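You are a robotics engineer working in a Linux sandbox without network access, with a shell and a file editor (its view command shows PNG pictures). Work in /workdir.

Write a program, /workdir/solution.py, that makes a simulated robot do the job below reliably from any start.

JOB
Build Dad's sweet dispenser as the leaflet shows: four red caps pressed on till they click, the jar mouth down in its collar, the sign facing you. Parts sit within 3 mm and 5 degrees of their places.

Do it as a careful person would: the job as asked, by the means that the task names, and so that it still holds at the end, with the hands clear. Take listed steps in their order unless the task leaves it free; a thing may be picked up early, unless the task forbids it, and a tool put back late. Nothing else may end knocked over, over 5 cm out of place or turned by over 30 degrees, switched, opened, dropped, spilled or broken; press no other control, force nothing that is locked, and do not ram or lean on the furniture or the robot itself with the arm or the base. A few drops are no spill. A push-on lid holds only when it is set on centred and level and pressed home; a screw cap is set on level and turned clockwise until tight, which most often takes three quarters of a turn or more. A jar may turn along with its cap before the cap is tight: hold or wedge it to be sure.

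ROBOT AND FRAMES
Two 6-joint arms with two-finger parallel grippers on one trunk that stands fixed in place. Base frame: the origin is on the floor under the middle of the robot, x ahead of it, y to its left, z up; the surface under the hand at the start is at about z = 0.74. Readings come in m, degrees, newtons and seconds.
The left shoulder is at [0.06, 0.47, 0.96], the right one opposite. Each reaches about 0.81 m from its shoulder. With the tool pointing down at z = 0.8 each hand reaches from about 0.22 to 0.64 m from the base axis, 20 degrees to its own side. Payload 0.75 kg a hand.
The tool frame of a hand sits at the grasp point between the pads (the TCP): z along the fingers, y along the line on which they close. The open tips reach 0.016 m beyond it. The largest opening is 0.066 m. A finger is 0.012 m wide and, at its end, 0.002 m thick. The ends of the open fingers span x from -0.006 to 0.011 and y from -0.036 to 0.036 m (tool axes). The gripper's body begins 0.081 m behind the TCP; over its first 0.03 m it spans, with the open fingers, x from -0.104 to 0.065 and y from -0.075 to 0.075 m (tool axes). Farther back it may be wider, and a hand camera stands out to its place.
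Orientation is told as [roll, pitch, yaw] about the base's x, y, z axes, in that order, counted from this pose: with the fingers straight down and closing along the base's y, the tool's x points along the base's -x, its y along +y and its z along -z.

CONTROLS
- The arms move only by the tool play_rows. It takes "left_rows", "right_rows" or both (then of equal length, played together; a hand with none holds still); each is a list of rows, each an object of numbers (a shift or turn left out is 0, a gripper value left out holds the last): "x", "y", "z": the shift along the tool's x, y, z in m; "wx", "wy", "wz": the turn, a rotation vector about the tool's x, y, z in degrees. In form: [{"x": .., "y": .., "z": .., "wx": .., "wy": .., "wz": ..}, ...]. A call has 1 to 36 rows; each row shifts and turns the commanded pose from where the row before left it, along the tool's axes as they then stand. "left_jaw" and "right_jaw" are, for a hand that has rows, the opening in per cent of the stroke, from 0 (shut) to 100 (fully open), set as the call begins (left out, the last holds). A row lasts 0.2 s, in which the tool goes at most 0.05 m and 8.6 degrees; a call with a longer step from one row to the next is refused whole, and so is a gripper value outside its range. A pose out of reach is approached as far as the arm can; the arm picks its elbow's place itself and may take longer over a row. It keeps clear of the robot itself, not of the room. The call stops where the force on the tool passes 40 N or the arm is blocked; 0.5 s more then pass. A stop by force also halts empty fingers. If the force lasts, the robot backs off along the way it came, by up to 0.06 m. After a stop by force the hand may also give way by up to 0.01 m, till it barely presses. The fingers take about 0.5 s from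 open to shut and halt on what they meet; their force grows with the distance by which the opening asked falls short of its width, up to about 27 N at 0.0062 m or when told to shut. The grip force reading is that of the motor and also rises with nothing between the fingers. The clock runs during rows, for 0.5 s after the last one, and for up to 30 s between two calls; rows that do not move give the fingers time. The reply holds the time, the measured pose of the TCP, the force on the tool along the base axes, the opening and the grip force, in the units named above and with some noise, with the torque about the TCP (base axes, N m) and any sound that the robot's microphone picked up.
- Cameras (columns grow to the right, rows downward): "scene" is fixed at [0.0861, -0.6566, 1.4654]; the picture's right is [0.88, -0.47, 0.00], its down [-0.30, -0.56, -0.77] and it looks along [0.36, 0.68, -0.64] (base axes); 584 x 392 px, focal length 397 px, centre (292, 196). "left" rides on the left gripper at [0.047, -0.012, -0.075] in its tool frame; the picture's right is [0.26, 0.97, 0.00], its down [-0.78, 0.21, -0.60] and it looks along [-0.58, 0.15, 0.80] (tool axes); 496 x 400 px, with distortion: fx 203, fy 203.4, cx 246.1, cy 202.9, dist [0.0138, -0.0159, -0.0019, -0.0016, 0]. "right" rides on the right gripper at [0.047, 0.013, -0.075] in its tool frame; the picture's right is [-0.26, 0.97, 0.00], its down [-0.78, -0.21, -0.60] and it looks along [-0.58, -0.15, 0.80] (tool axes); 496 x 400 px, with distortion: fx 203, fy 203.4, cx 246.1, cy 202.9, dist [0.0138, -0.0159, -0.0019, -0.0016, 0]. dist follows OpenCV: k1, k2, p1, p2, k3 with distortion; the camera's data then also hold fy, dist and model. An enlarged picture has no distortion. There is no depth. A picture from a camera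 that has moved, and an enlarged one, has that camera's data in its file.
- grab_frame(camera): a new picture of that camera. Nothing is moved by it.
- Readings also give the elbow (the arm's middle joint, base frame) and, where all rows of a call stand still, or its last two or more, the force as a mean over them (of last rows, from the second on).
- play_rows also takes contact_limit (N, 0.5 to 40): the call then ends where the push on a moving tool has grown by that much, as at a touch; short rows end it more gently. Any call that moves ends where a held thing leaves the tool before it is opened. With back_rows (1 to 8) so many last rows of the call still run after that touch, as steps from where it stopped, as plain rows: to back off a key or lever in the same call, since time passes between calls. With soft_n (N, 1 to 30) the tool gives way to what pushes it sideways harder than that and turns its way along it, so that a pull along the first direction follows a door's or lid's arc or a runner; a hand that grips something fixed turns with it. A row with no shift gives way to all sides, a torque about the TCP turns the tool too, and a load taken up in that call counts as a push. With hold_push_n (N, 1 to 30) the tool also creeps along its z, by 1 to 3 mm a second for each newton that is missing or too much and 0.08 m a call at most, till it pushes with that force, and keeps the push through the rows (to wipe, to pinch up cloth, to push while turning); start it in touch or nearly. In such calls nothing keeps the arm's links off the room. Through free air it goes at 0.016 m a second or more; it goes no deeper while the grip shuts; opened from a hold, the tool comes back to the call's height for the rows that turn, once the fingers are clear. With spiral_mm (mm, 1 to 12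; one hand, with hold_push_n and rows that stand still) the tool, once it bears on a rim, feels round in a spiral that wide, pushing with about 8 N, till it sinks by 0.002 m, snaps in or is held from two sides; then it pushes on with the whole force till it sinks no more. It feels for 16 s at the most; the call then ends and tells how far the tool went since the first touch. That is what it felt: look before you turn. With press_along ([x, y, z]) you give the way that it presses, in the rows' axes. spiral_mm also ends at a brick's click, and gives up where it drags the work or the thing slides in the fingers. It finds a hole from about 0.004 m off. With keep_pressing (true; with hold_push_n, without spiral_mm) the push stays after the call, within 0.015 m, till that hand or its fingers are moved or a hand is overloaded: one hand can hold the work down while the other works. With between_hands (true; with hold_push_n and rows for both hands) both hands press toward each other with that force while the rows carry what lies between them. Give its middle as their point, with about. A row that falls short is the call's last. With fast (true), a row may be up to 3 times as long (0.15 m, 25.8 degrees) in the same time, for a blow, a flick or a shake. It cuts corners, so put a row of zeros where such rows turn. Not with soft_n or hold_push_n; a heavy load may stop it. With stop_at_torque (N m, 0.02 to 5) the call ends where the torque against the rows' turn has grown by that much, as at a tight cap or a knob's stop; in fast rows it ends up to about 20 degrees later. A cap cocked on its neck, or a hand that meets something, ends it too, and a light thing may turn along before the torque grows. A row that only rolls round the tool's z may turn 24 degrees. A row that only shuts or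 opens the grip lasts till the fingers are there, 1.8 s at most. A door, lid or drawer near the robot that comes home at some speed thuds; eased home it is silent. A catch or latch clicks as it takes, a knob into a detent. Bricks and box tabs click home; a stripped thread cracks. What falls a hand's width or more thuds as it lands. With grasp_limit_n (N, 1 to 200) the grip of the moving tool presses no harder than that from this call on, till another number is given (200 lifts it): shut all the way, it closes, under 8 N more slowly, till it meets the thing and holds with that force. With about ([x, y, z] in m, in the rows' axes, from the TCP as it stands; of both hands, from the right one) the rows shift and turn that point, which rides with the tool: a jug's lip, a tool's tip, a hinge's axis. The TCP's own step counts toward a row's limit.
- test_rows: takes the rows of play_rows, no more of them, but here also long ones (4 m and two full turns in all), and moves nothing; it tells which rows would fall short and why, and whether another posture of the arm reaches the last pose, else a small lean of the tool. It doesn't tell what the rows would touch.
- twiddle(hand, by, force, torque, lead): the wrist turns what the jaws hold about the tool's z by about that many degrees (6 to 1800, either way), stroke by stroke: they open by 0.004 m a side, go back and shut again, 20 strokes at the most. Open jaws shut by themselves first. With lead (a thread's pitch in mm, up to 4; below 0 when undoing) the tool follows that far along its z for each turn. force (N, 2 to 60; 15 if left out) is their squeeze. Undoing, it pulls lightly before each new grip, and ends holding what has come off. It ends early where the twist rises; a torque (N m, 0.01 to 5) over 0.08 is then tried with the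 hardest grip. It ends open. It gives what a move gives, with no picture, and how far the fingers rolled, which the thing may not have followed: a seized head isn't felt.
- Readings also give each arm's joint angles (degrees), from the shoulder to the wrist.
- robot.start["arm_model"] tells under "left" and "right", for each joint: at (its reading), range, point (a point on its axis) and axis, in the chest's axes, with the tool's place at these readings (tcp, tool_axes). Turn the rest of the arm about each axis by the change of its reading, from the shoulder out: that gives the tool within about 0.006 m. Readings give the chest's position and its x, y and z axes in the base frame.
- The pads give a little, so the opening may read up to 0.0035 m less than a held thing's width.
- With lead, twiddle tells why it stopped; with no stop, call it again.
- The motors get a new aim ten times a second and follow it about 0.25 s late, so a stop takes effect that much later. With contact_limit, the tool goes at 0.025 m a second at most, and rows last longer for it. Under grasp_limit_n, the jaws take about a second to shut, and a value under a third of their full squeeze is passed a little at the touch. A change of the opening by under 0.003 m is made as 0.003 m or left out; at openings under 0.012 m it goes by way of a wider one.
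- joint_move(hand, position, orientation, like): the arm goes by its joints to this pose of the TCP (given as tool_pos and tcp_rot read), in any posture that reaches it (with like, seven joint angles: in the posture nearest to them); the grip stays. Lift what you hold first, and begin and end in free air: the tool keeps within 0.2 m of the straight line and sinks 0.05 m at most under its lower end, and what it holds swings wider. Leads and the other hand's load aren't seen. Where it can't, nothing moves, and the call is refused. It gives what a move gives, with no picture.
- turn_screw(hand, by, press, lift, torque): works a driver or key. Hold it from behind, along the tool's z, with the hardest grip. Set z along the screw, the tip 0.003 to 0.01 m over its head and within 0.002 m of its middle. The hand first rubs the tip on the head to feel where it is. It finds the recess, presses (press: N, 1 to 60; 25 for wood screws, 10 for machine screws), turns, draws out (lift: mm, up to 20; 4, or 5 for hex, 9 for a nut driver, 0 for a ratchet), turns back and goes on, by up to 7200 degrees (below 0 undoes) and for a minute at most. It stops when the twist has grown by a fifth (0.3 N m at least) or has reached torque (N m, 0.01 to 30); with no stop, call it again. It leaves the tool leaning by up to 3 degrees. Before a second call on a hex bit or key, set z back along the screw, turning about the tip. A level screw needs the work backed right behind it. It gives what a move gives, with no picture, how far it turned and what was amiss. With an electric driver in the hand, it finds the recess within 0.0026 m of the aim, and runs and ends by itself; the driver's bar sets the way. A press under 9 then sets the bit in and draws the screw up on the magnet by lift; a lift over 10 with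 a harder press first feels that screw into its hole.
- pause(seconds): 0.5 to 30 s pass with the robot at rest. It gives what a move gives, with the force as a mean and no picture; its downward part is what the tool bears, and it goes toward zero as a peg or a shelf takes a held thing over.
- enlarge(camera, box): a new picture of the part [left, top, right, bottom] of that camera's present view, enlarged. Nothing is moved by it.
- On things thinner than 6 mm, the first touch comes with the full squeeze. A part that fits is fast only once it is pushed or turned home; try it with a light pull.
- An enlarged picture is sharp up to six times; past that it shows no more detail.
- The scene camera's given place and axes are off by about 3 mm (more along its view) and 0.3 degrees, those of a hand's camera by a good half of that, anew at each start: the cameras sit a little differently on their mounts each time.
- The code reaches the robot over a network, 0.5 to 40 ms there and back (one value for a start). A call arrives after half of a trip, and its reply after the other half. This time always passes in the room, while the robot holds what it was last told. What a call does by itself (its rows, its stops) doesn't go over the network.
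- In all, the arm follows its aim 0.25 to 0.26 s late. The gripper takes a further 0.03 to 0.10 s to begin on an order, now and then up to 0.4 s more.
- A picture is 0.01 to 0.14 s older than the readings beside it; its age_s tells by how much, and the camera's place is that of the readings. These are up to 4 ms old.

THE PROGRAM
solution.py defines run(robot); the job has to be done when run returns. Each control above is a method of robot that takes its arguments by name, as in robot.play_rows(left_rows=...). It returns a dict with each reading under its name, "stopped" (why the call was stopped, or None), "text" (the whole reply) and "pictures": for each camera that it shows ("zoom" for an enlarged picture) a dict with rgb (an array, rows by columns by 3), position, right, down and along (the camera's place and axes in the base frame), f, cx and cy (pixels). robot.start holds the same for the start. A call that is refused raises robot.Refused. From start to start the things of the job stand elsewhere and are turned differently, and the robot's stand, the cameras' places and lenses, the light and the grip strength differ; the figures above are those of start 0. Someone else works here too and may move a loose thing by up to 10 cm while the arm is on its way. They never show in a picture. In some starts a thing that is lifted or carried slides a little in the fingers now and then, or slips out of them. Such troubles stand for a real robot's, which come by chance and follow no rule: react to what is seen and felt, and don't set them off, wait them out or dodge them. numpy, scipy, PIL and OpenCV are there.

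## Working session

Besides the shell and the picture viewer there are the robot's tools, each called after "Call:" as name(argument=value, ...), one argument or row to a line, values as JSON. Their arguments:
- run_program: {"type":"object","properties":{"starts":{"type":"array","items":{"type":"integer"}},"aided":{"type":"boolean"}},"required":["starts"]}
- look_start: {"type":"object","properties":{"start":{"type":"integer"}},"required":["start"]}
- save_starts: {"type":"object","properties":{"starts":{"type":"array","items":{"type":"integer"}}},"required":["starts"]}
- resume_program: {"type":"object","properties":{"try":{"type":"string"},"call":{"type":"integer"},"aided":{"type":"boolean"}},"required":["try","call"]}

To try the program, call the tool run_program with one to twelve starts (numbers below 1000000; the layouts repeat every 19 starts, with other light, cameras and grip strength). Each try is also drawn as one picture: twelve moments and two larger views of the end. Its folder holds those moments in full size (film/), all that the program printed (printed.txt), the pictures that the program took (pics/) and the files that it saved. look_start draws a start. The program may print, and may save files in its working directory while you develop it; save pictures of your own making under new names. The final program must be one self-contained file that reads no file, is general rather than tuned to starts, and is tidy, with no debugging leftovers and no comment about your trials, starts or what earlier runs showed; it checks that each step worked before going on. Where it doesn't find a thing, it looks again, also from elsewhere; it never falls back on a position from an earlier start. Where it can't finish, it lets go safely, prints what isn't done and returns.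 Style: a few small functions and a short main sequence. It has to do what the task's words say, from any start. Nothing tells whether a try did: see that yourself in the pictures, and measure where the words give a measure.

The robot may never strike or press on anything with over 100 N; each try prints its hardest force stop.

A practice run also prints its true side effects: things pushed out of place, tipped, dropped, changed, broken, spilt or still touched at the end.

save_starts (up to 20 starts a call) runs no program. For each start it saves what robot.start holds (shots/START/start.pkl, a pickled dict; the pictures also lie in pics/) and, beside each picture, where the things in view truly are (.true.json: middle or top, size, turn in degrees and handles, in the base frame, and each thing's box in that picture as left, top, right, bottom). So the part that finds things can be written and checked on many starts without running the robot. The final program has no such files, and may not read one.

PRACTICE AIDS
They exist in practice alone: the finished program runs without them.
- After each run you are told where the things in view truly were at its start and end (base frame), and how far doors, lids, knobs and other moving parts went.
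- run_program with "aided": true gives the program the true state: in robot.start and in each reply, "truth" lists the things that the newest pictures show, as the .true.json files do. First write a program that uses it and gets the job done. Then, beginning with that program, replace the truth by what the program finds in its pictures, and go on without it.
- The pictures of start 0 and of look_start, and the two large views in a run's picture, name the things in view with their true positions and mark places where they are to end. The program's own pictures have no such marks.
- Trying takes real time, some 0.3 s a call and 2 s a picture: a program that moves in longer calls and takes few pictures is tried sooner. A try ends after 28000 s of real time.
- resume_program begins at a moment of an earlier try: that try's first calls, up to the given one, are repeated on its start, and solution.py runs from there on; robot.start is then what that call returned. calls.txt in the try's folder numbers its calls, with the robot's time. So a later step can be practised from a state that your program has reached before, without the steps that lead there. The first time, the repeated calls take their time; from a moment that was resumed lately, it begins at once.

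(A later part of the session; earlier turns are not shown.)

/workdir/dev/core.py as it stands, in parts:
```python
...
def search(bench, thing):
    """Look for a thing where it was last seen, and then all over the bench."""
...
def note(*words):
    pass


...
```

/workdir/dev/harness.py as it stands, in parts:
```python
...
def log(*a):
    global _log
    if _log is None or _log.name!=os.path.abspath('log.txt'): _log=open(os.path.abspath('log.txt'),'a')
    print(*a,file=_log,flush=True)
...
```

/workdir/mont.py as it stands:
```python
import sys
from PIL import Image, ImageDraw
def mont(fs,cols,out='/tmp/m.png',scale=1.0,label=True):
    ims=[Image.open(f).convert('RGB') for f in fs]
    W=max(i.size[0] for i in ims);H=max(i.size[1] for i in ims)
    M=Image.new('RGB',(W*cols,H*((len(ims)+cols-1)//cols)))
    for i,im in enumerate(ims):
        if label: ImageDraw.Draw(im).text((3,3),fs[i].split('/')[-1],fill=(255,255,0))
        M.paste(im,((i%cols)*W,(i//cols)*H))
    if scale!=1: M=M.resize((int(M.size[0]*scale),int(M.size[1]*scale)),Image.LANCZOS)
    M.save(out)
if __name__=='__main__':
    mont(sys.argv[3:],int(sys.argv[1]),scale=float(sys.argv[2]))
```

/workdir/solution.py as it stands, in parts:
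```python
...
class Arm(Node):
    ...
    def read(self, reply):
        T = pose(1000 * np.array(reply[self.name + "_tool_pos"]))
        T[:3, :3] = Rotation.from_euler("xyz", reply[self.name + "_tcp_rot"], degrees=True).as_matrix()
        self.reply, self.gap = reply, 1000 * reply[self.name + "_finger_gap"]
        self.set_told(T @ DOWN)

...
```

```bash
cd /workdir && cat dev/expjar.py; grep -v "creep\|align\|lower\|in hand\|  look\|grasp\| gap\|lowest" runs/051_start108/log.txt | cut -c1-150 | head -90; python3 - <<'E'
import re,glob,numpy as np
np.set_printoptions(precision=1,suppress=True,linewidth=200)
for name in ('jar','top plate'):
  for f in sorted(glob.glob('runs/04[34]_*/log.txt')):
    last=None
    for l in open(f):
        m=re.search(r' watch (\d) ([\d.]+) \[(.*?)\] at \[(.*?)\] rise (\S+)',l)
        if m: last=np.array(m.group(4).split(),float)
        m=re.search(r'inspect %s \[.*?\] \[(.*?)\]'%name,l)
        if m: print(name,f.split('/')[1][9:],last[:5],'->',np.array(m.group(1).split(),float)[:3])
E
```

```text
import sys; sys.path.insert(0,'/workdir/dev')
from harness import *
RESUME=None
def run(robot):
    R=Rec(robot)
    try:
        b=load_state(R,*RESUME); install_hooks(R,b)
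        jar=[p for p in b.parts if p.kind is JAR][0]
        for n in range(9):
            persist(b,install,jar)
            log('SEATED',n,R.n,[(t['name'][:9],t['centre'],t['yaw'],t['tilt']) for t in R.truth if any(k in t['name'] for k in('jar','plate','base'))])
            jar.put(jar.pose)
            if n%3==2: jar.grips_tried=[]
    except Exception: log(traceback.format_exc()); print(traceback.format_exc()[-120:])
    CUR['flush']()
#637 plan jar right True 4.3 [   0.    -9.4   80.5 -104.1 -104.1  -37.9]
#646  lifted jar [8.3] 1.0
#650  watch 2 8.4 [-0.4  0.3 -2.  -0.2 -0.7  0.1] at [-1.6 -6.5 27.8 -1.7  0.2 -0.6] rise 28.7
#653  watch 2 8.3 [ 0.   0.1 -0.2 -0.1  0.3  0.3] at [-0.2  0.5 24.5  0.1  0.1 -0.3] rise 24.6
#665  watch 2 8.5 [-0.1 -0.2  0.2  0.3  0.6  0.8] at [-1.4 -0.2  8.9 -0.3  2.2  0.4] rise 10.0
#669  watch 2 8.6 [ 0.1  0.2 -0.3 -0.5 -0.2 -0.5] at [ 0.3 -1.4  1.4 -0.6  1.  -0.3] rise 2.1
#675 inspect jar [7.9 5.3 4.5 3.9 4.1 3.5 3.6] [-0.5 -1.9 -0.2 -0.8 -0.3 -0.2]
SEATED 0 675 [('oak dispe', [0.37, 0.015, 0.759], -89.0, 0), ('collared ', [0.394, 0.014, 0.883], 91.0, 0), ('upturned ', [0.393, 0.013, 0.929], -179.
#675 plan jar left True 2.7 [   0.     8.1   82.   110.4 -110.4   29.6]
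#685  lifted jar [7.8] 1.0
#689  watch 2 7.7 [ 0.1 -0.4  1.2  0.3 -1.3  0.6] at [ 1.3  0.8 33.6  1.2 -0.5 -0.5] rise 34.4
#692  watch 2 7.7 [ 0.4  0.   0.5 -0.  -0.3 -0.1] at [ 0.5  0.1 26.4  0.4  0.2 -0.2] rise 26.7
#705  watch 2 8.0 [-0.3 -0.1 -0.1  0.7 -0.2 -0.1] at [ 2.   0.7 13.   1.2  0.6  0.9] rise 13.7
#710  watch 2 8.0 [ 0.1  0.1 -0.4 -0.6  1.1  0.5] at [-0.9 -3.7 26.2 -1.1  0.3 -0.9] rise 26.8
#721  watch 2 8.1 [ 0.3  0.1  0.6  0.   0.3 -1.1] at [-0.5  0.2  7.8  0.1  2.5  1. ] rise 9.0
#732  watch 2 8.2 [-0.3  0.1 -0.2 -0.1 -0.2 -0.9] at [-0.9  0.2 -0.3  0.2  2.8  0.7] rise 1.0
#738 inspect jar [7.8 7.2 6.4 5.9 4.7 4.5 3.8] [ 0.4 -1.6  0.3 -1.  -0.2  0.6]
SEATED 1 738 [('oak dispe', [0.37, 0.015, 0.759], -89.0, 0), ('collared ', [0.394, 0.014, 0.883], 91.0, 0), ('upturned ', [0.393, 0.013, 0.929], 180.0
#738 plan jar left True 2.9 [  0.    2.9  85.  110.4 110.4 -29.6]
#749  lifted jar [6.3 2.8 2.4 2.4 1.7 3. ] 1.0
#753  watch 2 7.8 [-2.1  0.4 -0.7  0.9  0.  -0.1] at [ 0.   1.  35.5  0.1  0.6 -0.4] rise 35.9
#756  watch 2 8.1 [-0.   0.1 -0.  -0.   0.  -0.3] at [-0.5 -1.7 29.8 -0.1 -0.2 -0.1] rise 29.9
#767  watch 2 8.4 [-0.   0.  -0.1 -0.4 -0.3 -0.4] at [ 0.9 -1.4  8.5  0.4 -0.1  0.8] rise 8.7
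#777  watch 2 8.2 [-0.   0.1 -0.   0.3  0.   0. ] at [ 0.4 -1.6  0.8 -0.   0.1 -0.4] rise 0.8
#783 inspect jar [7.8 5.7 4.9 5.7 5.  4.1 3.9] [ 1.  -1.2 -0.1 -0.6 -0.5  0.6]
SEATED 2 783 [('oak dispe', [0.37, 0.015, 0.759], -89.0, 0), ('collared ', [0.395, 0.015, 0.883], 91.0, 0), ('upturned ', [0.396, 0.014, 0.929], -180.
#783 plan jar left True 2.7 [   0.     8.1   82.   110.4 -110.4   29.6]
#792  lifted jar [8.1] 1.0
#796  watch 2 7.4 [-0.  -0.8  1.3  1.2 -0.9  1.8] at [ 1.4  1.  32.3  1.1 -1.7 -1.3] rise 33.4
#799  watch 2 7.4 [-0.5  0.  -0.2  0.1  0.5  0. ] at [ 0.5  0.2 27.2 -0.8  0.2 -0.5] rise 27.6
#814  watch 2 7.6 [-0.2 -0.2 -0.2  1.3  0.3  0.7] at [ 1.8 -2.6 13.2 -0.6 -0.1  0.4] rise 13.5
#819  watch 2 7.7 [ 0.2  0.1  0.  -0.7  0.5 -0.3] at [-1.6 -2.6 27.6 -1.   0.9 -0.5] rise 28.3
#835  watch 2 7.7 [-0.3  0.1  0.3  0.9  1.2 -0.1] at [ 1.  -1.3 13.1 -0.2  0.6  0.6] rise 13.5
#840  watch 2 7.6 [ 0.1  0.2 -0.2 -1.3  0.8 -0.1] at [-0.8 -2.  19.9 -1.2  1.3  0.5] rise 20.9
#843  watch 2 7.7 [ 0.1  0.2  0.2 -1.4  1.2 -0.9] at [-3.6 -3.9 27.4 -1.5  1.9  0.3] rise 28.7
#854  watch 2 8.2 [ 0.1 -0.1 -0.3  0.3 -0.2  0.4] at [ 1.6 -0.2  9.6  0.1  1.  -0.5] rise 10.1
#864  watch 2 8.0 [-0.   0.1  0.4  0.1 -0.2 -0. ] at [-0.5  0.2  0.5  0.4  1.2 -0.2] rise 1.1
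#870 inspect jar [8.  6.2 5.1 2.3 4.  4.1 3. ] [-0.7 -0.5 -0.5 -0.5  0.5  0.5]
SEATED 3 870 [('oak dispe', [0.37, 0.015, 0.759], -89.0, 0), ('collared ', [0.395, 0.015, 0.883], 91.0, 0), ('upturned ', [0.394, 0.014, 0.929], -178.
#870 plan jar left True 2.9 [ -8.1   0.   82.  173.9   0.   46.6]
#880  lifted jar [6.8 4.9 3.1 4.  3.2 1.4 1.4] 1.0
#885  watch 2 8.0 [ 0.8  0.1  2.   2.2 -1.5  0.8] at [-3.3  5.3 37.   2.7  1.4  0.3] rise 38.7
#888  watch 2 7.6 [-0.2  0.   0.3  0.1  0.5 -0.2] at [ 1.7 -1.4 25.7 -0.4 -0.5 -0.2] rise 26.1
#900  watch 2 7.8 [ 0.1 -0.1 -0.4  0.5 -0.5  0.5] at [ 0.4  1.5 13.2 -0.4  0.7  0.2] rise 13.7
#905  watch 2 7.7 [-0.2  0.   0.2 -0.1 -0.1 -0.3] at [ 0.5 -1.1 21.3 -0.7  0.2  0.3] rise 21.7
#920  watch 2 7.9 [ 0.4 -0.1  0.3  0.6 -0.5  0.2] at [ 2.9  3.5 13.7  0.   1.   0.3] rise 14.2
#925  watch 2 7.6 [-0.3  0.2 -0.3 -0.7  0.5  0. ] at [ 4.2  1.7 17.6 -0.7 -0.1  0.7] rise 18.0
#928  watch 2 7.9 [-0.1  0.2  0.5 -0.4  0.1 -0.2] at [ 2.9 -3.1 21.1 -0.9 -0.3 -0.1] rise 21.6
#944  watch 2 7.8 [ 0.2 -0.  -0.3 -0.6  1.5 -0.2] at [ 2.1 -0.5 14.3 -0.7 -0.5 -0.5] rise 14.7
#949  watch 2 8.2 [-0.   0.4  0.3 -1.4  0.9 -0.8] at [ 5.4 -5.8 22.  -2.3 -1.1 -0.3] rise 23.3
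#959  watch 2 8.2 [ 0.1 -0.1 -0.1  0.4  0.2 -0.3] at [ 0.5 -1.1 10.  -1.8  0.4  0.2] rise 10.9
#965  watch 2 8.5 [-0.1  0.1  0.1 -0.3 -0.3  0.2] at [-1.5 -0.8  0.4 -1.3  0.5 -0.3] rise 1.2
#971 inspect jar [8.2] [ 0.5 -1.  -0.3 -0.4 -0.1  0.4]
SEATED 4 971 [('oak dispe', [0.37, 0.015, 0.759], -89.0, 0), ('collared ', [0.395, 0.014, 0.883], 91.0, 0), ('upturned ', [0.393, 0.014, 0.929], 91.0,
#971 plan jar left True 2.7 [   0.    -8.1   82.  -110.4 -110.4  -29.6]
#982  lifted jar [5.8 2.3 3.6 3.6 1.2 1.1] 1.0
#987  watch 2 7.0 [ 1.1  0.3  1.7 -1.6 -0.6  0.2] at [-0.1  0.7 39.2  0.2 -1.  -0.9] rise 39.7
#990  watch 2 7.6 [-0.2  0.8  0.9  0.8  0.3  0.1] at [ 0.   0.8 24.2  0.2  0.   0.7] rise 24.3
#1004  watch 2 8.6 [ 0.1 -0.  -0.1  0.3  0.2  0.3] at [ 0.6 -1.1  9.8 -1.3  0.6 -0.4] rise 10.5
#1015  watch 2 8.3 [ 0.1 -0.2 -0.1  0.4 -0.1 -0.5] at [ 0.5 -0.1  1.  -1.3 -0.3  0.6] rise 1.7
#1021 inspect jar [7.8 6.2 5.2 4.8 4.  4.5 3.4] [ 0.7  0.4 -0.2 -0.4 -0.7 -0. ]
SEATED 5 1021 [('oak dispe', [0.37, 0.015, 0.759], -89.0, 0), ('collared ', [0.395, 0.015, 0.883], 91.0, 0), ('upturned ', [0.396, 0.014, 0.929], 1.0,
#1021 plan jar left True 2.7 [   0.    -8.1   82.  -110.4 -110.4  -29.6]
#1030  lifted jar [8.] 1.0
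#1034  watch 2 7.8 [ 0.3 -0.6 -0.6  0.5 -0.2  1.2] at [-2.6 -0.6 36.  -0.1  1.1 -1.1] rise 36.5
#1037  watch 2 7.8 [-0.  -0.   0.2 -0.   0.1 -0.3] at [ 0.4 -0.2 27.1  0.4 -0.2  0. ] rise 27.3
#1050  watch 2 7.9 [-0.1 -0.1 -0.   0.9  1.1  0.1] at [-0.8 -0.2  8.7  0.4 -0.7  0.4] rise 9.1
#1059  watch 2 8.5 [-0.1  0.1 -0.  -0.2 -0.1 -0.7] at [-0.3  0.3 -0.2  0.3 -1.6  1.2] rise 0.7
#1065 inspect jar [7.8 6.2 6.5 6.4 6.  5.5 4.1] [-0.1  1.2 -0.1  0.5 -0.4  0.3]
SEATED 6 1065 [('oak dispe', [0.37, 0.015, 0.759], -89.0, 0), ('collared ', [0.394, 0.014, 0.883], 91.0, 0), ('upturned ', [0.393, 0.014, 0.929], 1.0,
#1065 plan jar left True 2.9 [   0.    -2.9   85.  -110.4  110.4   29.6]
#1074  lifted jar [8.] 1.0
#1078  watch 2 7.8 [-0.   0.5 -0.6  1.1  0.3  0.4] at [-0.7 -3.9 34.8 -0.2 -0.6 -1. ] rise 35.1
#1081  watch 2 8.0 [-0.1 -0.  -0.1  0.2 -0.  -0. ] at [ 0.8  1.3 27.8  0.4  0.1 -0.2] rise 28.0
#1091  watch 2 8.2 [-0.   0.1 -0.1 -0.1  0.  -0.4] at [-1.7  3.2 14.4 -0.7 -0.1  0.4] rise 14.7
#1096  watch 2 8.0 [ 0.1 -0.1  0.1  0.  -0.1  0.5] at [-0.6  0.4 24.9  0.2  0.3 -0.5] rise 25.1
#1107  watch 2 8.4 [-0.   0.1 -0.1 -0.  -0.1 -0.2] at [ 1.6  0.8  9.2 -0.3 -0.8  0.6] rise 9.6
#1116  watch 2 8.4 [ 0.   0.  -0.   0.1 -0.1 -0.2] at [-0.6 -0.8  0.7 -0.4 -0.3 -0.1] rise 1.0
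#1122 inspect jar [8.4] [-1.1 -0.5 -0.2 -0.6 -0.6  0.9]
SEATED 7 1122 [('oak dispe', [0.37, 0.015, 0.759], -89.0, 0), ('collared ', [0.395, 0.015, 0.883], 91.0, 0), ('upturned ', [0.396, 0.016, 0.929], 1.0,
#1122 plan jar left True 2.9 [   8.1    0.    82.    -0.  -150.    -0. ]
#1131  lifted jar [6.  5.1 2.5 3.2 2.9 2.5 0.9] 1.0
#1136  watch 2 6.8 [ 0.2  0.3  1.  -0.7 -0.2  0.9] at [-1.7  1.6 39.  -0.   0.1 -1.4] rise 39.0
#1139  watch 2 7.8 [-0.2  0.6  0.4 -0.4 -0.2  0.7] at [ 0.5 -0.3 24.6  0.  -0.2 -0.9] rise 24.7
#1152  watch 2 8.5 [-0.4  0.1 -0.2  0.7  2.9 -0.6] at [-4.8 -0.5 13.8  0.6  2.6  1.5] rise 15.2
#1157  watch 2 8.0 [ 0.2 -0.1  0.   0.5  1.3 -0.1] at [-2.4 -0.1 23.9 -0.1  1.7  0.2] rise 24.7
#1170  watch 2 8.1 [ 0.2 -0.2 -0.3  0.8  0.1  0.5] at [-1.2 -1.3 10.6 -0.4  0.3 -0.2] rise 10.9
#1183  watch 2 8.2 [-0.4 -0.1 -0.2  0.3  0.2 -1.4] at [-1.  -0.6  0.2  0.6  0.2  0.9] rise 0.6
#1189 inspect jar [6.7 5.8 4.2 4.  4.4 4.2 3.4] [-1.4  0.5 -0.4  0.7  0.2  1.4]
SEATED 8 1189 [('oak dispe', [0.37, 0.015, 0.759], -89.0, 0), ('collared ', [0.395, 0.014, 0.883], 91.0, 0), ('upturned ', [0.396, 0.013, 0.929], -89.
jar 76 [ 1.5 -0.3  2.5 -0.2 -0.1] -> [-0.3  0.7  0.1]
jar 78 [-0.7  1.6  1.4  0.9  1.1] -> [-1.4  1.3  0.2]
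jar 80 [ 1.  -0.2  1.8 -0.2 -0.7] -> [-0.7 -0.3 -0.2]
jar 82 [-4.6  0.3  1.7  1.   2.1] -> [ 1.8 -0.4  0.2]
jar 84 [ 1.  -1.3  2.1 -2.1 -0.4] -> [1.2 1.6 0.3]
jar 86 [ 1.8 -1.   1.4  0.3  0. ] -> [1.3 1.4 0.2]
jar 88 [ 0.3 -1.5  1.3  0.1  0.4] -> [-0.9  0.3  0.2]
jar 93 [-1.2  0.8  1.3  0.3  0.5] -> [ 0.9  1.2 -0.8]
jar 100 [-0.7  0.4  0.7  0.2  2.1] -> [ 0.3  1.3 -0.1]
jar 102 [ 2.1 -0.5  0.7  0.9  0.3] -> [ 0.1  0.6 -0.5]
jar 104 [-0.1 -0.7  1.   1.1 -1.5] -> [-0.7  0.1 -0.1]
jar 106 [ 1.3 -0.9 -0.3 -0.8  1.9] -> [-1.1 -1.3 -0.1]
jar 108 [-0.3  0.6  1.2  0.3  0.9] -> [-1.  -1.5 -0.1]
jar 109 [ 1.2 -0.8  0.4 -0.2  2.3] -> [ 0.7  1.4 -1.2]
jar 110 [ 1.3 -0.5 -0.3 -0.1  1.8] -> [-0.   0.8  0.2]
jar 111 [ 0.3 -0.4  0.4 -0.1 -0.5] -> [ 0.7 -1.3 -0. ]
jar 113 [ 1.5 -1.3  0.6 -0.1  0.7] -> [ 0.4  0.2 -0.5]
jar 96 [-0.2  1.1  0.4 -0.1 -0.5] -> [ 0.3  1.2 -0.4]
top plate 76 [-0.6 -0.8  0.7 -0.3 -0.2] -> [-0.5  0.  -0. ]
top plate 78 [ 0.  -0.7  0.5 -0.7  0.3] -> [-0.1 -0.7  0.3]
top plate 80 [-0.7  0.5  2.3 -0.1  0.6] -> [-0.1  0.3  0.5]
top plate 82 [0.7 0.9 1.1 1.3 0.2] -> [0.5 0.2 0.4]
top plate 84 [-0.6  0.7  0.9  0.6  0.1] -> [-0.6 -0.5  0.7]
top plate 86 [ 0.7  1.   1.4 -0.  -0.5] -> [ 0.   0.3 -0.1]
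top plate 88 [ 0.7 -0.5  1.1 -0.6 -1.7] -> [ 0.7  0.4 -0. ]
top plate 93 [ 0.8 -0.7  1.  -0.8 -0.1] -> [ 0.7 -0.5  0.3]
top plate 100 [-0.4 -0.3  0.8 -1.   0. ] -> [-0.6  0.7  0.1]
top plate 102 [ 0.7  0.5  1.7 -0.2  0.1] -> [0.7 0.5 0.2]
top plate 104 [ 0.7 -0.1  0.6 -0.6 -0.1] -> [-0.1  0.7  0.1]
top plate 106 [ 0.2 -0.6  0.9 -0.6 -0.5] -> [ 0.8 -0.7  0.3]
top plate 108 [-0.3 -0.7  0.7 -0.3  0.6] -> [-0.1  0.1  0.1]
top plate 109 [-0.5  1.2  0.3  0.8  0. ] -> [-0.3  0.7  0. ]
top plate 110 [ 0.1 -0.4  0.6 -0.7  0.1] -> [-0.2  0.   0.2]
top plate 111 [0.4 0.7 1.5 0.2 0.4] -> [0.3 0.1 0.3]
top plate 113 [-0.6 -0.2  1.1 -1.7  0. ] -> [-0.4  0.5  0.2]
top plate 96 [-0.7  0.5  2.1 -0.6 -0.5] -> [-0.7 -0.4  0.3]
```

```bash
cd /workdir && cmp solution.py solution_056.py && grep -c "note(" solution.py; grep -n "open(\|pickle\|truth" solution.py; python3 - <<'E'
import ast;ast.parse(open('/workdir/solution.py').read());print('ok')
E
```

```text
0
ok
```

Call:
run_program(
  starts=[140,141,142,143,144,145,146,147,148,149],
)

```text
start 140: the program ran to its end; ended at 1504 s after 814 calls; force stops 0; side effects: none; picture: runs/056_start140/film.png
truly, at the start (base frame, m): oak dispenser base middle [0.426, -0.079, 0.759], turned -95.0 degrees; sweet chute middle [0.452, 0.13, 0.765], turned -89.0 degrees; grooved side board middle [0.45, 0.245, 0.816], turned -89.0 degrees; grooved side board middle [0.448, 0.315, 0.816], turned -89.0 degrees; dosing drum middle [0.306, 0.16, 0.773], turned -89.0 degrees; dispenser panel middle [0.48, -0.37, 0.78], turned -90.0 degrees; acrylic pane middle [0.48, -0.462, 0.78], turned -90.0 degrees; collared top plate middle [0.3, -0.29, 0.759], turned -90.0 degrees; upturned glass jar middle [0.286, -0.485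, 0.793], turned 28.0 degrees; sweet dish middle [0.327, 0.321, 0.755], turned -107.0 degrees; chalkboard sign middle [0.48, -0.278, 0.773], turned -90.0 degrees; dowel cap middle [0.41, -0.262, 0.754], turned -90.0 degrees; dowel cap middle [0.336, -0.367, 0.754], turned 124.0 degrees; dowel cap middle [0.41, -0.322, 0.754], turned -90.0 degrees; dowel cap middle [0.337, -0.427, 0.754], turned -82.0 degrees; fittings tray middle [0.375, -0.37, 0.751], turned -90.0 degrees
truly, at the end (base frame, m): oak dispenser base middle [0.365, -0.051, 0.759], turned -89.0 degrees; sweet chute middle [0.391, -0.052, 0.789], turned -89.0 degrees; grooved side board middle [0.391, -0.085, 0.824], turned 91.0 degrees; grooved side board middle [0.39, -0.017, 0.824], turned -89.0 degrees; dosing drum middle [0.391, -0.059, 0.844], turned -89.0 degrees; dispenser panel middle [0.424, -0.051, 0.84], turned 90.0 degrees; acrylic pane middle [0.357, -0.051, 0.84], turned -89.0 degrees; collared top plate middle [0.391, -0.051, 0.883], turned 91.0 degrees; upturned glass jar middle [0.393, -0.051, 0.929], turned 0.0 degrees; sweet dish middle [0.315, -0.053, 0.774], turned 178.0 degrees; chalkboard sign middle [0.304, -0.118, 0.783], turned -90.0 degrees; dowel cap middle [0.37, -0.017, 0.89], turned -166.0 degrees; dowel cap middle [0.41, -0.017, 0.89], turned 33.0 degrees; dowel cap middle [0.371, -0.086, 0.89], turned 164.0 degrees; dowel cap middle [0.411, -0.085, 0.89], turned 145.0 degrees; fittings tray middle [0.377, -0.37, 0.751], turned -90.0 degrees
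Mishap: something is in the way of the right hand
The dispenser is built.

start 141: the program ran to its end; ended at 1512 s after 826 calls; force stops 0; side effects: none; picture: runs/056_start141/film.png
truly, at the start (base frame, m): oak dispenser base middle [0.47, 0.083, 0.759], turned -90.0 degrees; sweet chute middle [0.495, 0.275, 0.765], turned -90.0 degrees; grooved side board middle [0.495, 0.39, 0.816], turned -90.0 degrees; grooved side board middle [0.495, 0.46, 0.816], turned -90.0 degrees; dosing drum middle [0.349, 0.307, 0.773], turned -90.0 degrees; dispenser panel middle [0.53, -0.22, 0.78], turned -90.0 degrees; acrylic pane middle [0.53, -0.312, 0.78], turned -90.0 degrees; collared top plate middle [0.35, -0.14, 0.759], turned -90.0 degrees; upturned glass jar middle [0.346, -0.312, 0.793], turned 76.0 degrees; sweet dish middle [0.383, 0.466, 0.755], turned -174.0 degrees; chalkboard sign middle [0.53, -0.128, 0.773], turned -90.0 degrees; dowel cap middle [0.46, -0.112, 0.754], turned -90.0 degrees; dowel cap middle [0.418, -0.199, 0.754], turned -15.0 degrees; dowel cap middle [0.46, -0.172, 0.754], turned -90.0 degrees; dowel cap middle [0.455, -0.261, 0.754], turned 7.0 degrees; fittings tray middle [0.425, -0.22, 0.751], turned -90.0 degrees
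truly, at the end (base frame, m): oak dispenser base middle [0.361, 0.044, 0.759], turned -90.0 degrees; sweet chute middle [0.387, 0.044, 0.789], turned -90.0 degrees; grooved side board middle [0.386, 0.078, 0.824], turned -90.0 degrees; grooved side board middle [0.386, 0.01, 0.824], turned 90.0 degrees; dosing drum middle [0.386, 0.037, 0.844], turned -90.0 degrees; dispenser panel middle [0.42, 0.044, 0.84], turned -90.0 degrees; acrylic pane middle [0.353, 0.044, 0.84], turned -90.0 degrees; collared top plate middle [0.387, 0.043, 0.883], turned -90.0 degrees; upturned glass jar middle [0.387, 0.044, 0.929], turned 0.0 degrees; sweet dish middle [0.311, 0.043, 0.774], turned -100.0 degrees; chalkboard sign middle [0.299, -0.023, 0.783], turned -89.0 degrees; dowel cap middle [0.366, 0.01, 0.89], turned -32.0 degrees; dowel cap middle [0.406, 0.078, 0.89], turned 152.0 degrees; dowel cap middle [0.366, 0.078, 0.89], turned 137.0 degrees; dowel cap middle [0.406, 0.01, 0.89], turned -8.0 degrees; woodwork tray middle [0.423, 0.36, 0.759], turned -90.0 degrees
The dispenser is built.

start 142: the program ran to its end; ended at 1668 s after 906 calls; force stops 0; side effects: none; picture: runs/056_start142/film.png
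truly, at the start (base frame, m): oak dispenser base middle [0.462, -0.077, 0.759], turned 156.0 degrees; sweet chute middle [0.495, 0.125, 0.765], turned -90.0 degrees; grooved side board middle [0.495, 0.24, 0.816], turned -90.0 degrees; grooved side board middle [0.495, 0.31, 0.816], turned -90.0 degrees; dosing drum middle [0.349, 0.157, 0.773], turned -90.0 degrees; dispenser panel middle [0.53, -0.37, 0.78], turned -90.0 degrees; acrylic pane middle [0.53, -0.462, 0.78], turned -90.0 degrees; collared top plate middle [0.353, -0.302, 0.759], turned 81.0 degrees; upturned glass jar middle [0.322, -0.462, 0.793], turned -161.0 degrees; sweet dish middle [0.376, 0.33, 0.755], turned -33.0 degrees; chalkboard sign middle [0.53, -0.278, 0.773], turned -90.0 degrees; dowel cap middle [0.46, -0.262, 0.754], turned -90.0 degrees; dowel cap middle [0.405, -0.422, 0.754], turned -123.0 degrees; dowel cap middle [0.46, -0.322, 0.754], turned -90.0 degrees; dowel cap middle [0.43, -0.381, 0.754], turned -69.0 degrees; fittings tray middle [0.425, -0.37, 0.751], turned -90.0 degrees
truly, at the end (base frame, m): oak dispenser base middle [0.365, -0.055, 0.759], turned -90.0 degrees; sweet chute middle [0.391, -0.055, 0.789], turned -90.0 degrees; grooved side board middle [0.39, -0.021, 0.824], turned -90.0 degrees; grooved side board middle [0.39, -0.089, 0.824], turned 90.0 degrees; dosing drum middle [0.39, -0.063, 0.844], turned -90.0 degrees; acrylic pane middle [0.357, -0.055, 0.84], turned 90.0 degrees; collared top plate middle [0.39, -0.054, 0.883], turned -90.0 degrees; upturned glass jar middle [0.391, -0.053, 0.929], turned 180.0 degrees; sweet dish middle [0.315, -0.056, 0.774], turned 44.0 degrees; chalkboard sign middle [0.303, -0.121, 0.783], turned -90.0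 degrees; dowel cap middle [0.37, -0.021, 0.89], turned 136.0 degrees; dowel cap middle [0.41, -0.089, 0.89], turned 85.0 degrees; dowel cap middle [0.37, -0.089, 0.89], turned 60.0 degrees; dowel cap middle [0.41, -0.021, 0.89], turned 163.0 degrees; fittings tray middle [0.427, -0.37, 0.751], turned -90.0 degrees
Mishap: the cap 1 does not go in
The dispenser is built.

start 143: the program ran to its end; ended at 1777 s after 874 calls; force stops 0; side effects: none; picture: runs/056_start143/film.png
truly, at the start (base frame, m): oak dispenser base middle [0.604, -0.049, 0.759], turned -93.0 degrees; sweet chute middle [0.598, 0.178, 0.765], turned -88.0 degrees; grooved side board middle [0.595, 0.293, 0.816], turned -88.0 degrees; grooved side board middle [0.593, 0.363, 0.816], turned -88.0 degrees; dosing drum middle [0.451, 0.207, 0.773], turned -88.0 degrees; dispenser panel middle [0.63, -0.32, 0.78], turned -90.0 degrees; acrylic pane middle [0.63, -0.412, 0.78], turned -90.0 degrees; collared top plate middle [0.45, -0.24, 0.759], turned -90.0 degrees; upturned glass jar middle [0.454, -0.411, 0.793], turned 96.0 degrees; sweet dish middle [0.453, 0.324, 0.755], turned -139.0 degrees; chalkboard sign middle [0.63, -0.228, 0.773], turned -90.0 degrees; dowel cap middle [0.56, -0.212, 0.754], turned -90.0 degrees; dowel cap middle [0.486, -0.32, 0.754], turned -112.0 degrees; dowel cap middle [0.56, -0.272, 0.754], turned -90.0 degrees; dowel cap middle [0.523, -0.356, 0.754], turned 116.0 degrees; woodwork tray middle [0.525, 0.261, 0.759], turned -88.0 degrees
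truly, at the end (base frame, m): oak dispenser base middle [0.415, -0.004, 0.759], turned -92.0 degrees; sweet chute middle [0.44, -0.005, 0.789], turned -91.0 degrees; grooved side board middle [0.439, -0.039, 0.824], turned 89.0 degrees; grooved side board middle [0.441, 0.029, 0.824], turned -92.0 degrees; dosing drum middle [0.439, -0.012, 0.844], turned -91.0 degrees; acrylic pane middle [0.406, -0.004, 0.84], turned -91.0 degrees; collared top plate middle [0.441, -0.004, 0.883], turned 89.0 degrees; upturned glass jar middle [0.442, -0.004, 0.929], turned 88.0 degrees; sweet dish middle [0.363, -0.004, 0.774], turned 143.0 degrees; chalkboard sign middle [0.351, -0.068, 0.783], turned -92.0 degrees; dowel cap middle [0.419, -0.038, 0.89], turned -49.0 degrees; dowel cap middle [0.459, -0.039, 0.89], turned 21.0 degrees; dowel cap middle [0.421, 0.03, 0.89], turned 146.0 degrees; dowel cap middle [0.461, 0.029, 0.89], turned 7.0 degrees
The dispenser is built.

start 144: the program ran to its end; ended at 1759 s after 918 calls; force stops 0; side effects: none; picture: runs/056_start144/film.png
truly, at the start (base frame, m): oak dispenser base middle [0.458, -0.021, 0.759], turned 79.0 degrees; sweet chute middle [0.496, 0.178, 0.765], turned -89.0 degrees; grooved side board middle [0.494, 0.293, 0.816], turned -89.0 degrees; grooved side board middle [0.493, 0.363, 0.816], turned -89.0 degrees; dosing drum middle [0.35, 0.209, 0.773], turned -89.0 degrees; dispenser panel middle [0.53, -0.32, 0.78], turned -90.0 degrees; collared top plate middle [0.35, -0.24, 0.759], turned -90.0 degrees; upturned glass jar middle [0.343, -0.339, 0.793], turned -40.0 degrees; sweet dish middle [0.366, 0.368, 0.755], turned -70.0 degrees; chalkboard sign middle [0.53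, -0.228, 0.773], turned -90.0 degrees; dowel cap middle [0.46, -0.212, 0.754], turned -90.0 degrees; dowel cap middle [0.413, -0.379, 0.754], turned 141.0 degrees; dowel cap middle [0.46, -0.272, 0.754], turned -90.0 degrees; woodwork tray middle [0.425, 0.262, 0.759], turned -89.0 degrees; fittings tray middle [0.425, -0.32, 0.751], turned -90.0 degrees; sweet dispenser leaflet middle [0.741, -0.036, 0.873], turned -103.0 degrees
truly, at the end (base frame, m): oak dispenser base middle [0.364, -0.006, 0.759], turned -91.0 degrees; sweet chute middle [0.389, -0.006, 0.789], turned -91.0 degrees; grooved side board middle [0.39, 0.028, 0.824], turned -91.0 degrees; grooved side board middle [0.388, -0.04, 0.824], turned 89.0 degrees; dosing drum middle [0.389, -0.013, 0.844], turned -91.0 degrees; acrylic pane middle [0.355, -0.006, 0.84], turned 89.0 degrees; collared top plate middle [0.389, -0.007, 0.883], turned 89.0 degrees; upturned glass jar middle [0.387, -0.007, 0.929], turned 88.0 degrees; sweet dish middle [0.313, -0.004, 0.774], turned -115.0 degrees; chalkboard sign middle [0.302, -0.071, 0.783], turned -91.0 degrees; dowel cap middle [0.368, -0.04, 0.89], turned 60.0 degrees; dowel cap middle [0.41, 0.028, 0.89], turned 112.0 degrees; dowel cap middle [0.408, -0.04, 0.89], turned 104.0 degrees; dowel cap middle [0.37, 0.028, 0.89], turned -147.0 degrees; fittings tray middle [0.426, -0.32, 0.751], turned -90.0 degrees; woodwork tray middle [0.425, 0.262, 0.759], turned -89.0 degrees
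The dispenser is built.

start 145: the program ran to its end; ended at 1594 s after 809 calls; force stops 0; side effects: none; picture: runs/056_start145/film.png
truly, at the start (base frame, m): oak dispenser base middle [0.514, 0.015, 0.759], turned -94.0 degrees; sweet chute middle [0.495, 0.225, 0.765], turned -90.0 degrees; grooved side board middle [0.495, 0.34, 0.816], turned -90.0 degrees; grooved side board middle [0.495, 0.41, 0.816], turned -90.0 degrees; dosing drum middle [0.349, 0.257, 0.773], turned -90.0 degrees; dispenser panel middle [0.524, -0.275, 0.78], turned -89.0 degrees; acrylic pane middle [0.526, -0.367, 0.78], turned -89.0 degrees; collared top plate middle [0.335, -0.23, 0.759], turned 86.0 degrees; upturned glass jar middle [0.304, -0.333, 0.793], turned -69.0 degrees; sweet dish middle [0.35, 0.405, 0.755], turned -90.0 degrees; chalkboard sign middle [0.523, -0.183, 0.773], turned -89.0 degrees; dowel cap middle [0.452, -0.169, 0.754], turned -89.0 degrees; dowel cap middle [0.44, -0.285, 0.754], turned -62.0 degrees; dowel cap middle [0.453, -0.229, 0.754], turned -89.0 degrees; dowel cap middle [0.387, -0.306, 0.754], turned -75.0 degrees; fittings tray middle [0.419, -0.277, 0.751], turned -89.0 degrees
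truly, at the end (base frame, m): oak dispenser base middle [0.362, 0.019, 0.759], turned -90.0 degrees; sweet chute middle [0.388, 0.018, 0.789], turned -90.0 degrees; grooved side board middle [0.388, -0.016, 0.824], turned 90.0 degrees; grooved side board middle [0.387, 0.053, 0.824], turned -90.0 degrees; dosing drum middle [0.388, 0.011, 0.844], turned -90.0 degrees; acrylic pane middle [0.354, 0.018, 0.84], turned 90.0 degrees; collared top plate middle [0.388, 0.018, 0.883], turned -90.0 degrees; upturned glass jar middle [0.39, 0.018, 0.929], turned 91.0 degrees; sweet dish middle [0.311, 0.019, 0.774], turned 0.0 degrees; chalkboard sign middle [0.301, -0.048, 0.783], turned -90.0 degrees; dowel cap middle [0.368, -0.016, 0.89], turned 163.0 degrees; dowel cap middle [0.407, 0.053, 0.89], turned 134.0 degrees; dowel cap middle [0.367, 0.052, 0.89], turned -149.0 degrees; dowel cap middle [0.408, -0.015, 0.89], turned -136.0 degrees; woodwork tray middle [0.422, 0.31, 0.759], turned -90.0 degrees; fittings tray middle [0.418, -0.277, 0.751], turned -89.0 degrees
The dispenser is built.

start 146: the program ran to its end; ended at 1671 s after 876 calls; force stops 0; side effects: none; picture: runs/056_start146/film.png
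truly, at the start (base frame, m): oak dispenser base middle [0.519, 0.018, 0.759], turned -76.0 degrees; sweet chute middle [0.546, 0.23, 0.765], turned -90.0 degrees; grooved side board middle [0.546, 0.345, 0.816], turned -90.0 degrees; grooved side board middle [0.545, 0.415, 0.816], turned -90.0 degrees; dosing drum middle [0.4, 0.262, 0.773], turned -90.0 degrees; dispenser panel middle [0.58, -0.27, 0.78], turned -90.0 degrees; acrylic pane middle [0.58, -0.362, 0.78], turned -90.0 degrees; collared top plate middle [0.425, -0.217, 0.759], turned -136.0 degrees; upturned glass jar middle [0.358, -0.377, 0.793], turned -109.0 degrees; sweet dish middle [0.434, 0.393, 0.755], turned 18.0 degrees; chalkboard sign middle [0.58, -0.178, 0.773], turned -90.0 degrees; dowel cap middle [0.51, -0.162, 0.754], turned -90.0 degrees; dowel cap middle [0.435, -0.367, 0.754], turned 148.0 degrees; dowel cap middle [0.51, -0.222, 0.754], turned -90.0 degrees; dowel cap middle [0.478, -0.338, 0.754], turned -23.0 degrees; woodwork tray middle [0.476, 0.315, 0.759], turned -90.0 degrees
truly, at the end (base frame, m): oak dispenser base middle [0.368, 0.014, 0.759], turned -89.0 degrees; sweet chute middle [0.393, 0.014, 0.789], turned -89.0 degrees; grooved side board middle [0.394, -0.02, 0.824], turned 91.0 degrees; grooved side board middle [0.392, 0.048, 0.824], turned -89.0 degrees; dosing drum middle [0.393, 0.008, 0.844], turned -89.0 degrees; acrylic pane middle [0.359, 0.014, 0.84], turned -89.0 degrees; collared top plate middle [0.394, 0.015, 0.883], turned 91.0 degrees; upturned glass jar middle [0.395, 0.015, 0.929], turned -178.0 degrees; sweet dish middle [0.316, 0.013, 0.774], turned -174.0 degrees; chalkboard sign middle [0.308, -0.054, 0.783], turned -89.0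 degrees; dowel cap middle [0.374, -0.02, 0.89], turned -32.0 degrees; dowel cap middle [0.372, 0.048, 0.89], turned 14.0 degrees; dowel cap middle [0.414, -0.019, 0.89], turned -103.0 degrees; dowel cap middle [0.412, 0.049, 0.89], turned 178.0 degrees
Mishap: something is in the way of the right hand
The dispenser is built.

start 147: the program ran to its end; ended at 3383 s after 1547 calls; force stops 0; side effects: cd top is still touched; picture: runs/056_start147/film.png
truly, at the start (base frame, m): oak dispenser base middle [0.414, -0.008, 0.759], turned -171.0 degrees; sweet chute middle [0.447, 0.175, 0.765], turned -89.0 degrees; grooved side board middle [0.446, 0.29, 0.816], turned -89.0 degrees; grooved side board middle [0.446, 0.36, 0.816], turned -89.0 degrees; dosing drum middle [0.301, 0.206, 0.773], turned -89.0 degrees; dispenser panel middle [0.48, -0.32, 0.78], turned -90.0 degrees; acrylic pane middle [0.48, -0.412, 0.78], turned -90.0 degrees; collared top plate middle [0.3, -0.24, 0.759], turned -90.0 degrees; upturned glass jar middle [0.314, -0.44, 0.793], turned 1.0 degrees; sweet dish middle [0.288, 0.329, 0.755], turned 9.0 degrees; chalkboard sign middle [0.48, -0.228, 0.773], turned -90.0 degrees; dowel cap middle [0.41, -0.212, 0.754], turned -90.0 degrees; dowel cap middle [0.376, -0.392, 0.754], turned -114.0 degrees; dowel cap middle [0.41, -0.272, 0.754], turned -90.0 degrees; dowel cap middle [0.372, -0.329, 0.754], turned 36.0 degrees; woodwork tray middle [0.377, 0.26, 0.759], turned -89.0 degrees
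truly, at the end (base frame, m): oak dispenser base middle [0.352, -0.001, 0.759], turned -89.0 degrees; sweet chute middle [0.377, -0.001, 0.789], turned -89.0 degrees; grooved side board middle [0.376, 0.035, 0.824], turned -89.0 degrees; grooved side board middle [0.377, -0.038, 0.824], turned 91.0 degrees; dosing drum middle [0.377, -0.011, 0.845], turned -90.0 degrees; dispenser panel middle [0.411, -0.001, 0.837], turned -90.0 degrees; acrylic pane middle [0.343, -0.003, 0.836], turned 91.0 degrees; collared top plate middle [0.265, -0.431, 1.102], turned -151.0 degrees; upturned glass jar middle [0.315, -0.439, 0.793], turned 1.0 degrees; sweet dish middle [0.288, 0.329, 0.755], turned 9.0 degrees; chalkboard sign middle [0.482, -0.228, 0.773], turned -90.0 degrees; dowel cap middle [0.412, -0.211, 0.754], turned -90.0 degrees; dowel cap middle [0.412, -0.271, 0.754], turned -90.0 degrees; dowel cap middle [0.374, -0.328, 0.754], turned 36.0 degrees; fittings tray middle [0.377, -0.319, 0.751], turned -90.0 degrees; woodwork tray middle [0.376, 0.26, 0.759], turned -90.0 degrees
Mishap: the top plate does not go in
Mishap: the base is not where it was
Mishap: the top plate does not go in
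Mishap: the top plate does not go in
Mishap: the top plate does not go in
Mishap: the top plate does not go in
Mishap: no grip takes the top plate to its place
Stopped: no grip takes the top plate to its place
Mishap: no grip takes the top plate to its place
Mishap: no grip takes the top plate to its place
Mishap: no grip takes the top plate to its place
Mishap: no grip takes the top plate to its place
Not in place: top plate, cap 1, cap 2, cap 3, cap 4, jar, dish, sign

start 148: the program ran to its end; ended at 1683 s after 884 calls; force stops 0; side effects: none; picture: runs/056_start148/film.png
truly, at the start (base frame, m): oak dispenser base middle [0.516, 0.011, 0.759], turned 15.0 degrees; sweet chute middle [0.545, 0.225, 0.765], turned -90.0 degrees; grooved side board middle [0.545, 0.34, 0.816], turned -90.0 degrees; grooved side board middle [0.545, 0.41, 0.816], turned -90.0 degrees; dosing drum middle [0.399, 0.257, 0.773], turned -90.0 degrees; dispenser panel middle [0.577, -0.282, 0.78], turned -94.0 degrees; acrylic pane middle [0.57, -0.374, 0.78], turned -94.0 degrees; collared top plate middle [0.403, -0.19, 0.759], turned -94.0 degrees; upturned glass jar middle [0.397, -0.275, 0.793], turned -4.0 degrees; sweet dish middle [0.419, 0.377, 0.755], turned -20.0 degrees; chalkboard sign middle [0.583, -0.19, 0.773], turned -94.0 degrees; dowel cap middle [0.514, -0.169, 0.754], turned -94.0 degrees; dowel cap middle [0.462, -0.299, 0.754], turned -12.0 degrees; dowel cap middle [0.51, -0.229, 0.754], turned -94.0 degrees; dowel cap middle [0.506, -0.289, 0.754], turned -94.0 degrees; fittings tray middle [0.472, -0.275, 0.751], turned -94.0 degrees
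truly, at the end (base frame, m): oak dispenser base middle [0.354, 0.009, 0.759], turned -93.0 degrees; sweet chute middle [0.379, 0.008, 0.789], turned -92.0 degrees; grooved side board middle [0.377, -0.026, 0.824], turned 87.0 degrees; grooved side board middle [0.381, 0.041, 0.824], turned -93.0 degrees; dosing drum middle [0.378, 0.0, 0.844], turned -93.0 degrees; acrylic pane middle [0.345, 0.009, 0.84], turned 87.0 degrees; collared top plate middle [0.379, 0.007, 0.883], turned 87.0 degrees; upturned glass jar middle [0.38, 0.008, 0.929], turned -94.0 degrees; sweet dish middle [0.303, 0.012, 0.774], turned 52.0 degrees; chalkboard sign middle [0.289, -0.054, 0.783], turned -93.0 degrees; dowel cap middle [0.357, -0.026, 0.89], turned -142.0 degrees; dowel cap middle [0.401, 0.041, 0.89], turned -59.0 degrees; dowel cap middle [0.361, 0.042, 0.89], turned 143.0 degrees; dowel cap middle [0.397, -0.027, 0.89], turned 114.0 degrees; woodwork tray middle [0.474, 0.31, 0.759], turned -90.0 degrees
Mishap: the top plate is not where it was
The dispenser is built.

start 149: the program ran to its end; ended at 1660 s after 820 calls; force stops 0; side effects: none; picture: runs/056_start149/film.png
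truly, at the start (base frame, m): oak dispenser base middle [0.492, 0.011, 0.759], turned -92.0 degrees; sweet chute middle [0.495, 0.225, 0.765], turned -90.0 degrees; grooved side board middle [0.495, 0.34, 0.816], turned -90.0 degrees; grooved side board middle [0.495, 0.41, 0.816], turned -90.0 degrees; dosing drum middle [0.349, 0.257, 0.773], turned -90.0 degrees; dispenser panel middle [0.53, -0.27, 0.78], turned -90.0 degrees; acrylic pane middle [0.53, -0.362, 0.78], turned -90.0 degrees; collared top plate middle [0.35, -0.19, 0.759], turned -90.0 degrees; upturned glass jar middle [0.327, -0.37, 0.793], turned -62.0 degrees; sweet dish middle [0.368, 0.402, 0.755], turned -63.0 degrees; chalkboard sign middle [0.53, -0.178, 0.773], turned -90.0 degrees; dowel cap middle [0.46, -0.162, 0.754], turned -90.0 degrees; dowel cap middle [0.417, -0.271, 0.754], turned -55.0 degrees; dowel cap middle [0.46, -0.222, 0.754], turned -90.0 degrees; dowel cap middle [0.421, -0.362, 0.754], turned -57.0 degrees; fittings tray middle [0.425, -0.27, 0.751], turned -90.0 degrees
truly, at the end (base frame, m): oak dispenser base middle [0.365, 0.018, 0.759], turned -90.0 degrees; sweet chute middle [0.391, 0.018, 0.789], turned -90.0 degrees; grooved side board middle [0.39, 0.052, 0.824], turned -90.0 degrees; grooved side board middle [0.39, -0.016, 0.824], turned 90.0 degrees; dosing drum middle [0.391, 0.011, 0.844], turned -90.0 degrees; acrylic pane middle [0.357, 0.019, 0.84], turned 90.0 degrees; collared top plate middle [0.39, 0.019, 0.883], turned -90.0 degrees; upturned glass jar middle [0.389, 0.02, 0.929], turned 90.0 degrees; sweet dish middle [0.315, 0.017, 0.774], turned 41.0 degrees; chalkboard sign middle [0.304, -0.048, 0.783], turned -90.0 degrees; dowel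 cap middle [0.37, -0.016, 0.89], turned -31.0 degrees; dowel cap middle [0.37, 0.052, 0.89], turned -177.0 degrees; dowel cap middle [0.41, 0.052, 0.89], turned 147.0 degrees; dowel cap middle [0.41, -0.016, 0.89], turned -115.0 degrees; woodwork tray middle [0.424, 0.31, 0.759], turned -90.0 degrees; fittings tray middle [0.426, -0.27, 0.751], turned -90.0 degrees
The dispenser is built.
```

```bash
cd /workdir
ls runs/056_start147/pics | grep png | sort -n | awk -F_ '$1>=180 && $1<=520 {printf "%s ", $1}'
```

```text
180 186 187 191 198 203 204 206 207 217 218 228 229 234 235 239 247 251 252 254 255 267 268 275 276 281 282 287 294 298 299 301 302 314 315 332 333 338 339 342 350 354 355 357 358 372 373 378 379 393 394 398 399 401 402 416 417 428 429 435 436 439 446 449 450 452 453 462 463 473 474 479 480 484 490 494 495 497 498 516 517 
```

View /workdir/runs/056_start147/film.png

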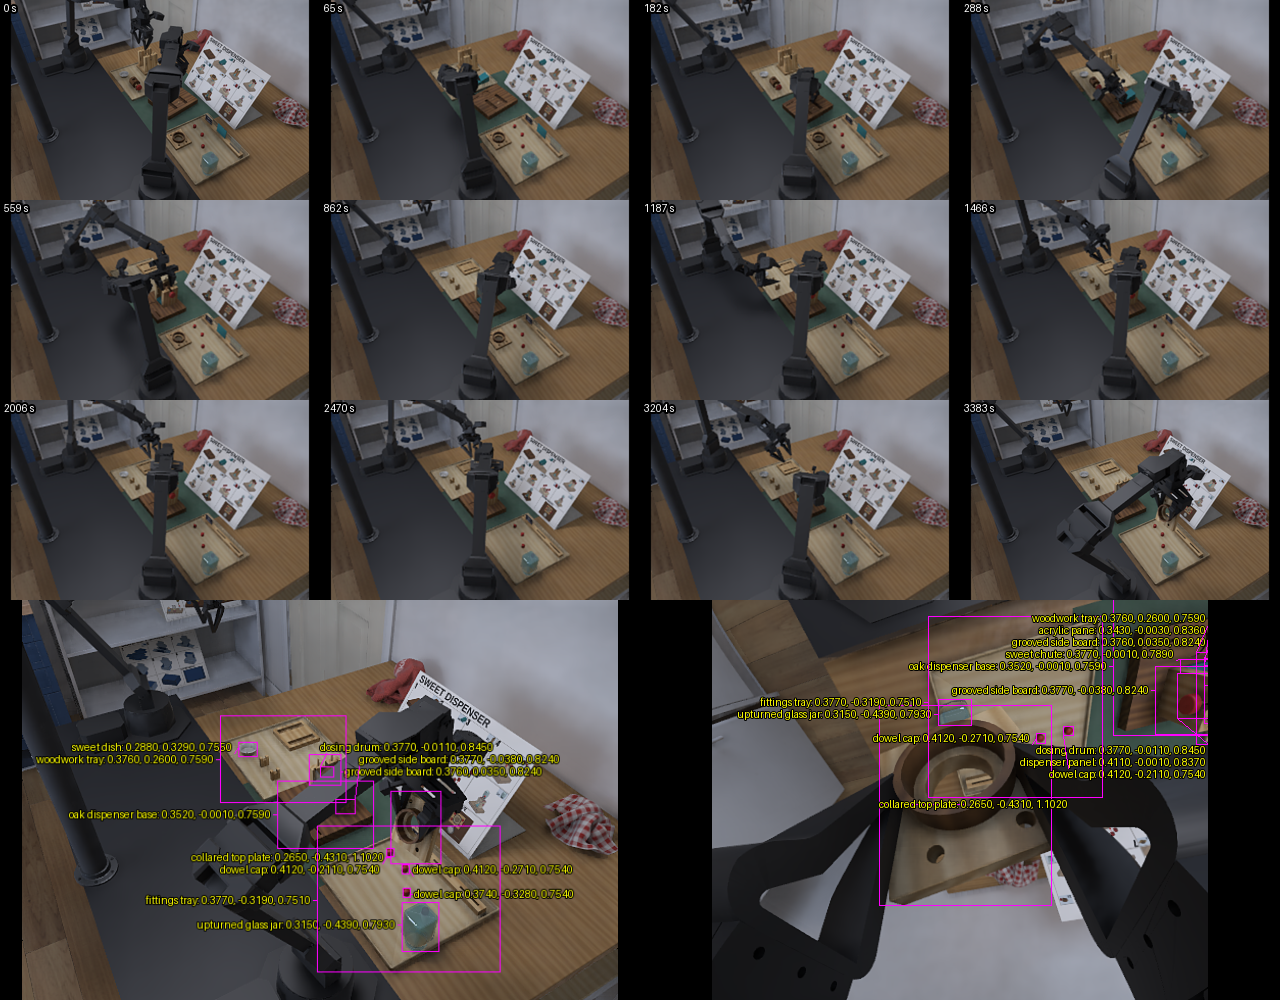

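```bash
cd /workdir/runs/056_start147/pics && python3 ../../../mont.py 4 1 281_zoom.png 282_zoom.png 301_zoom.png 302_zoom.png 314_zoom.png 315_zoom.png 332_zoom.png 333_zoom.png 338_zoom.png 339_zoom.png 357_zoom.png 358_zoom.png 372_zoom.png 373_zoom.png 378_zoom.png 379_zoom.png
```

```text
(no output)
```

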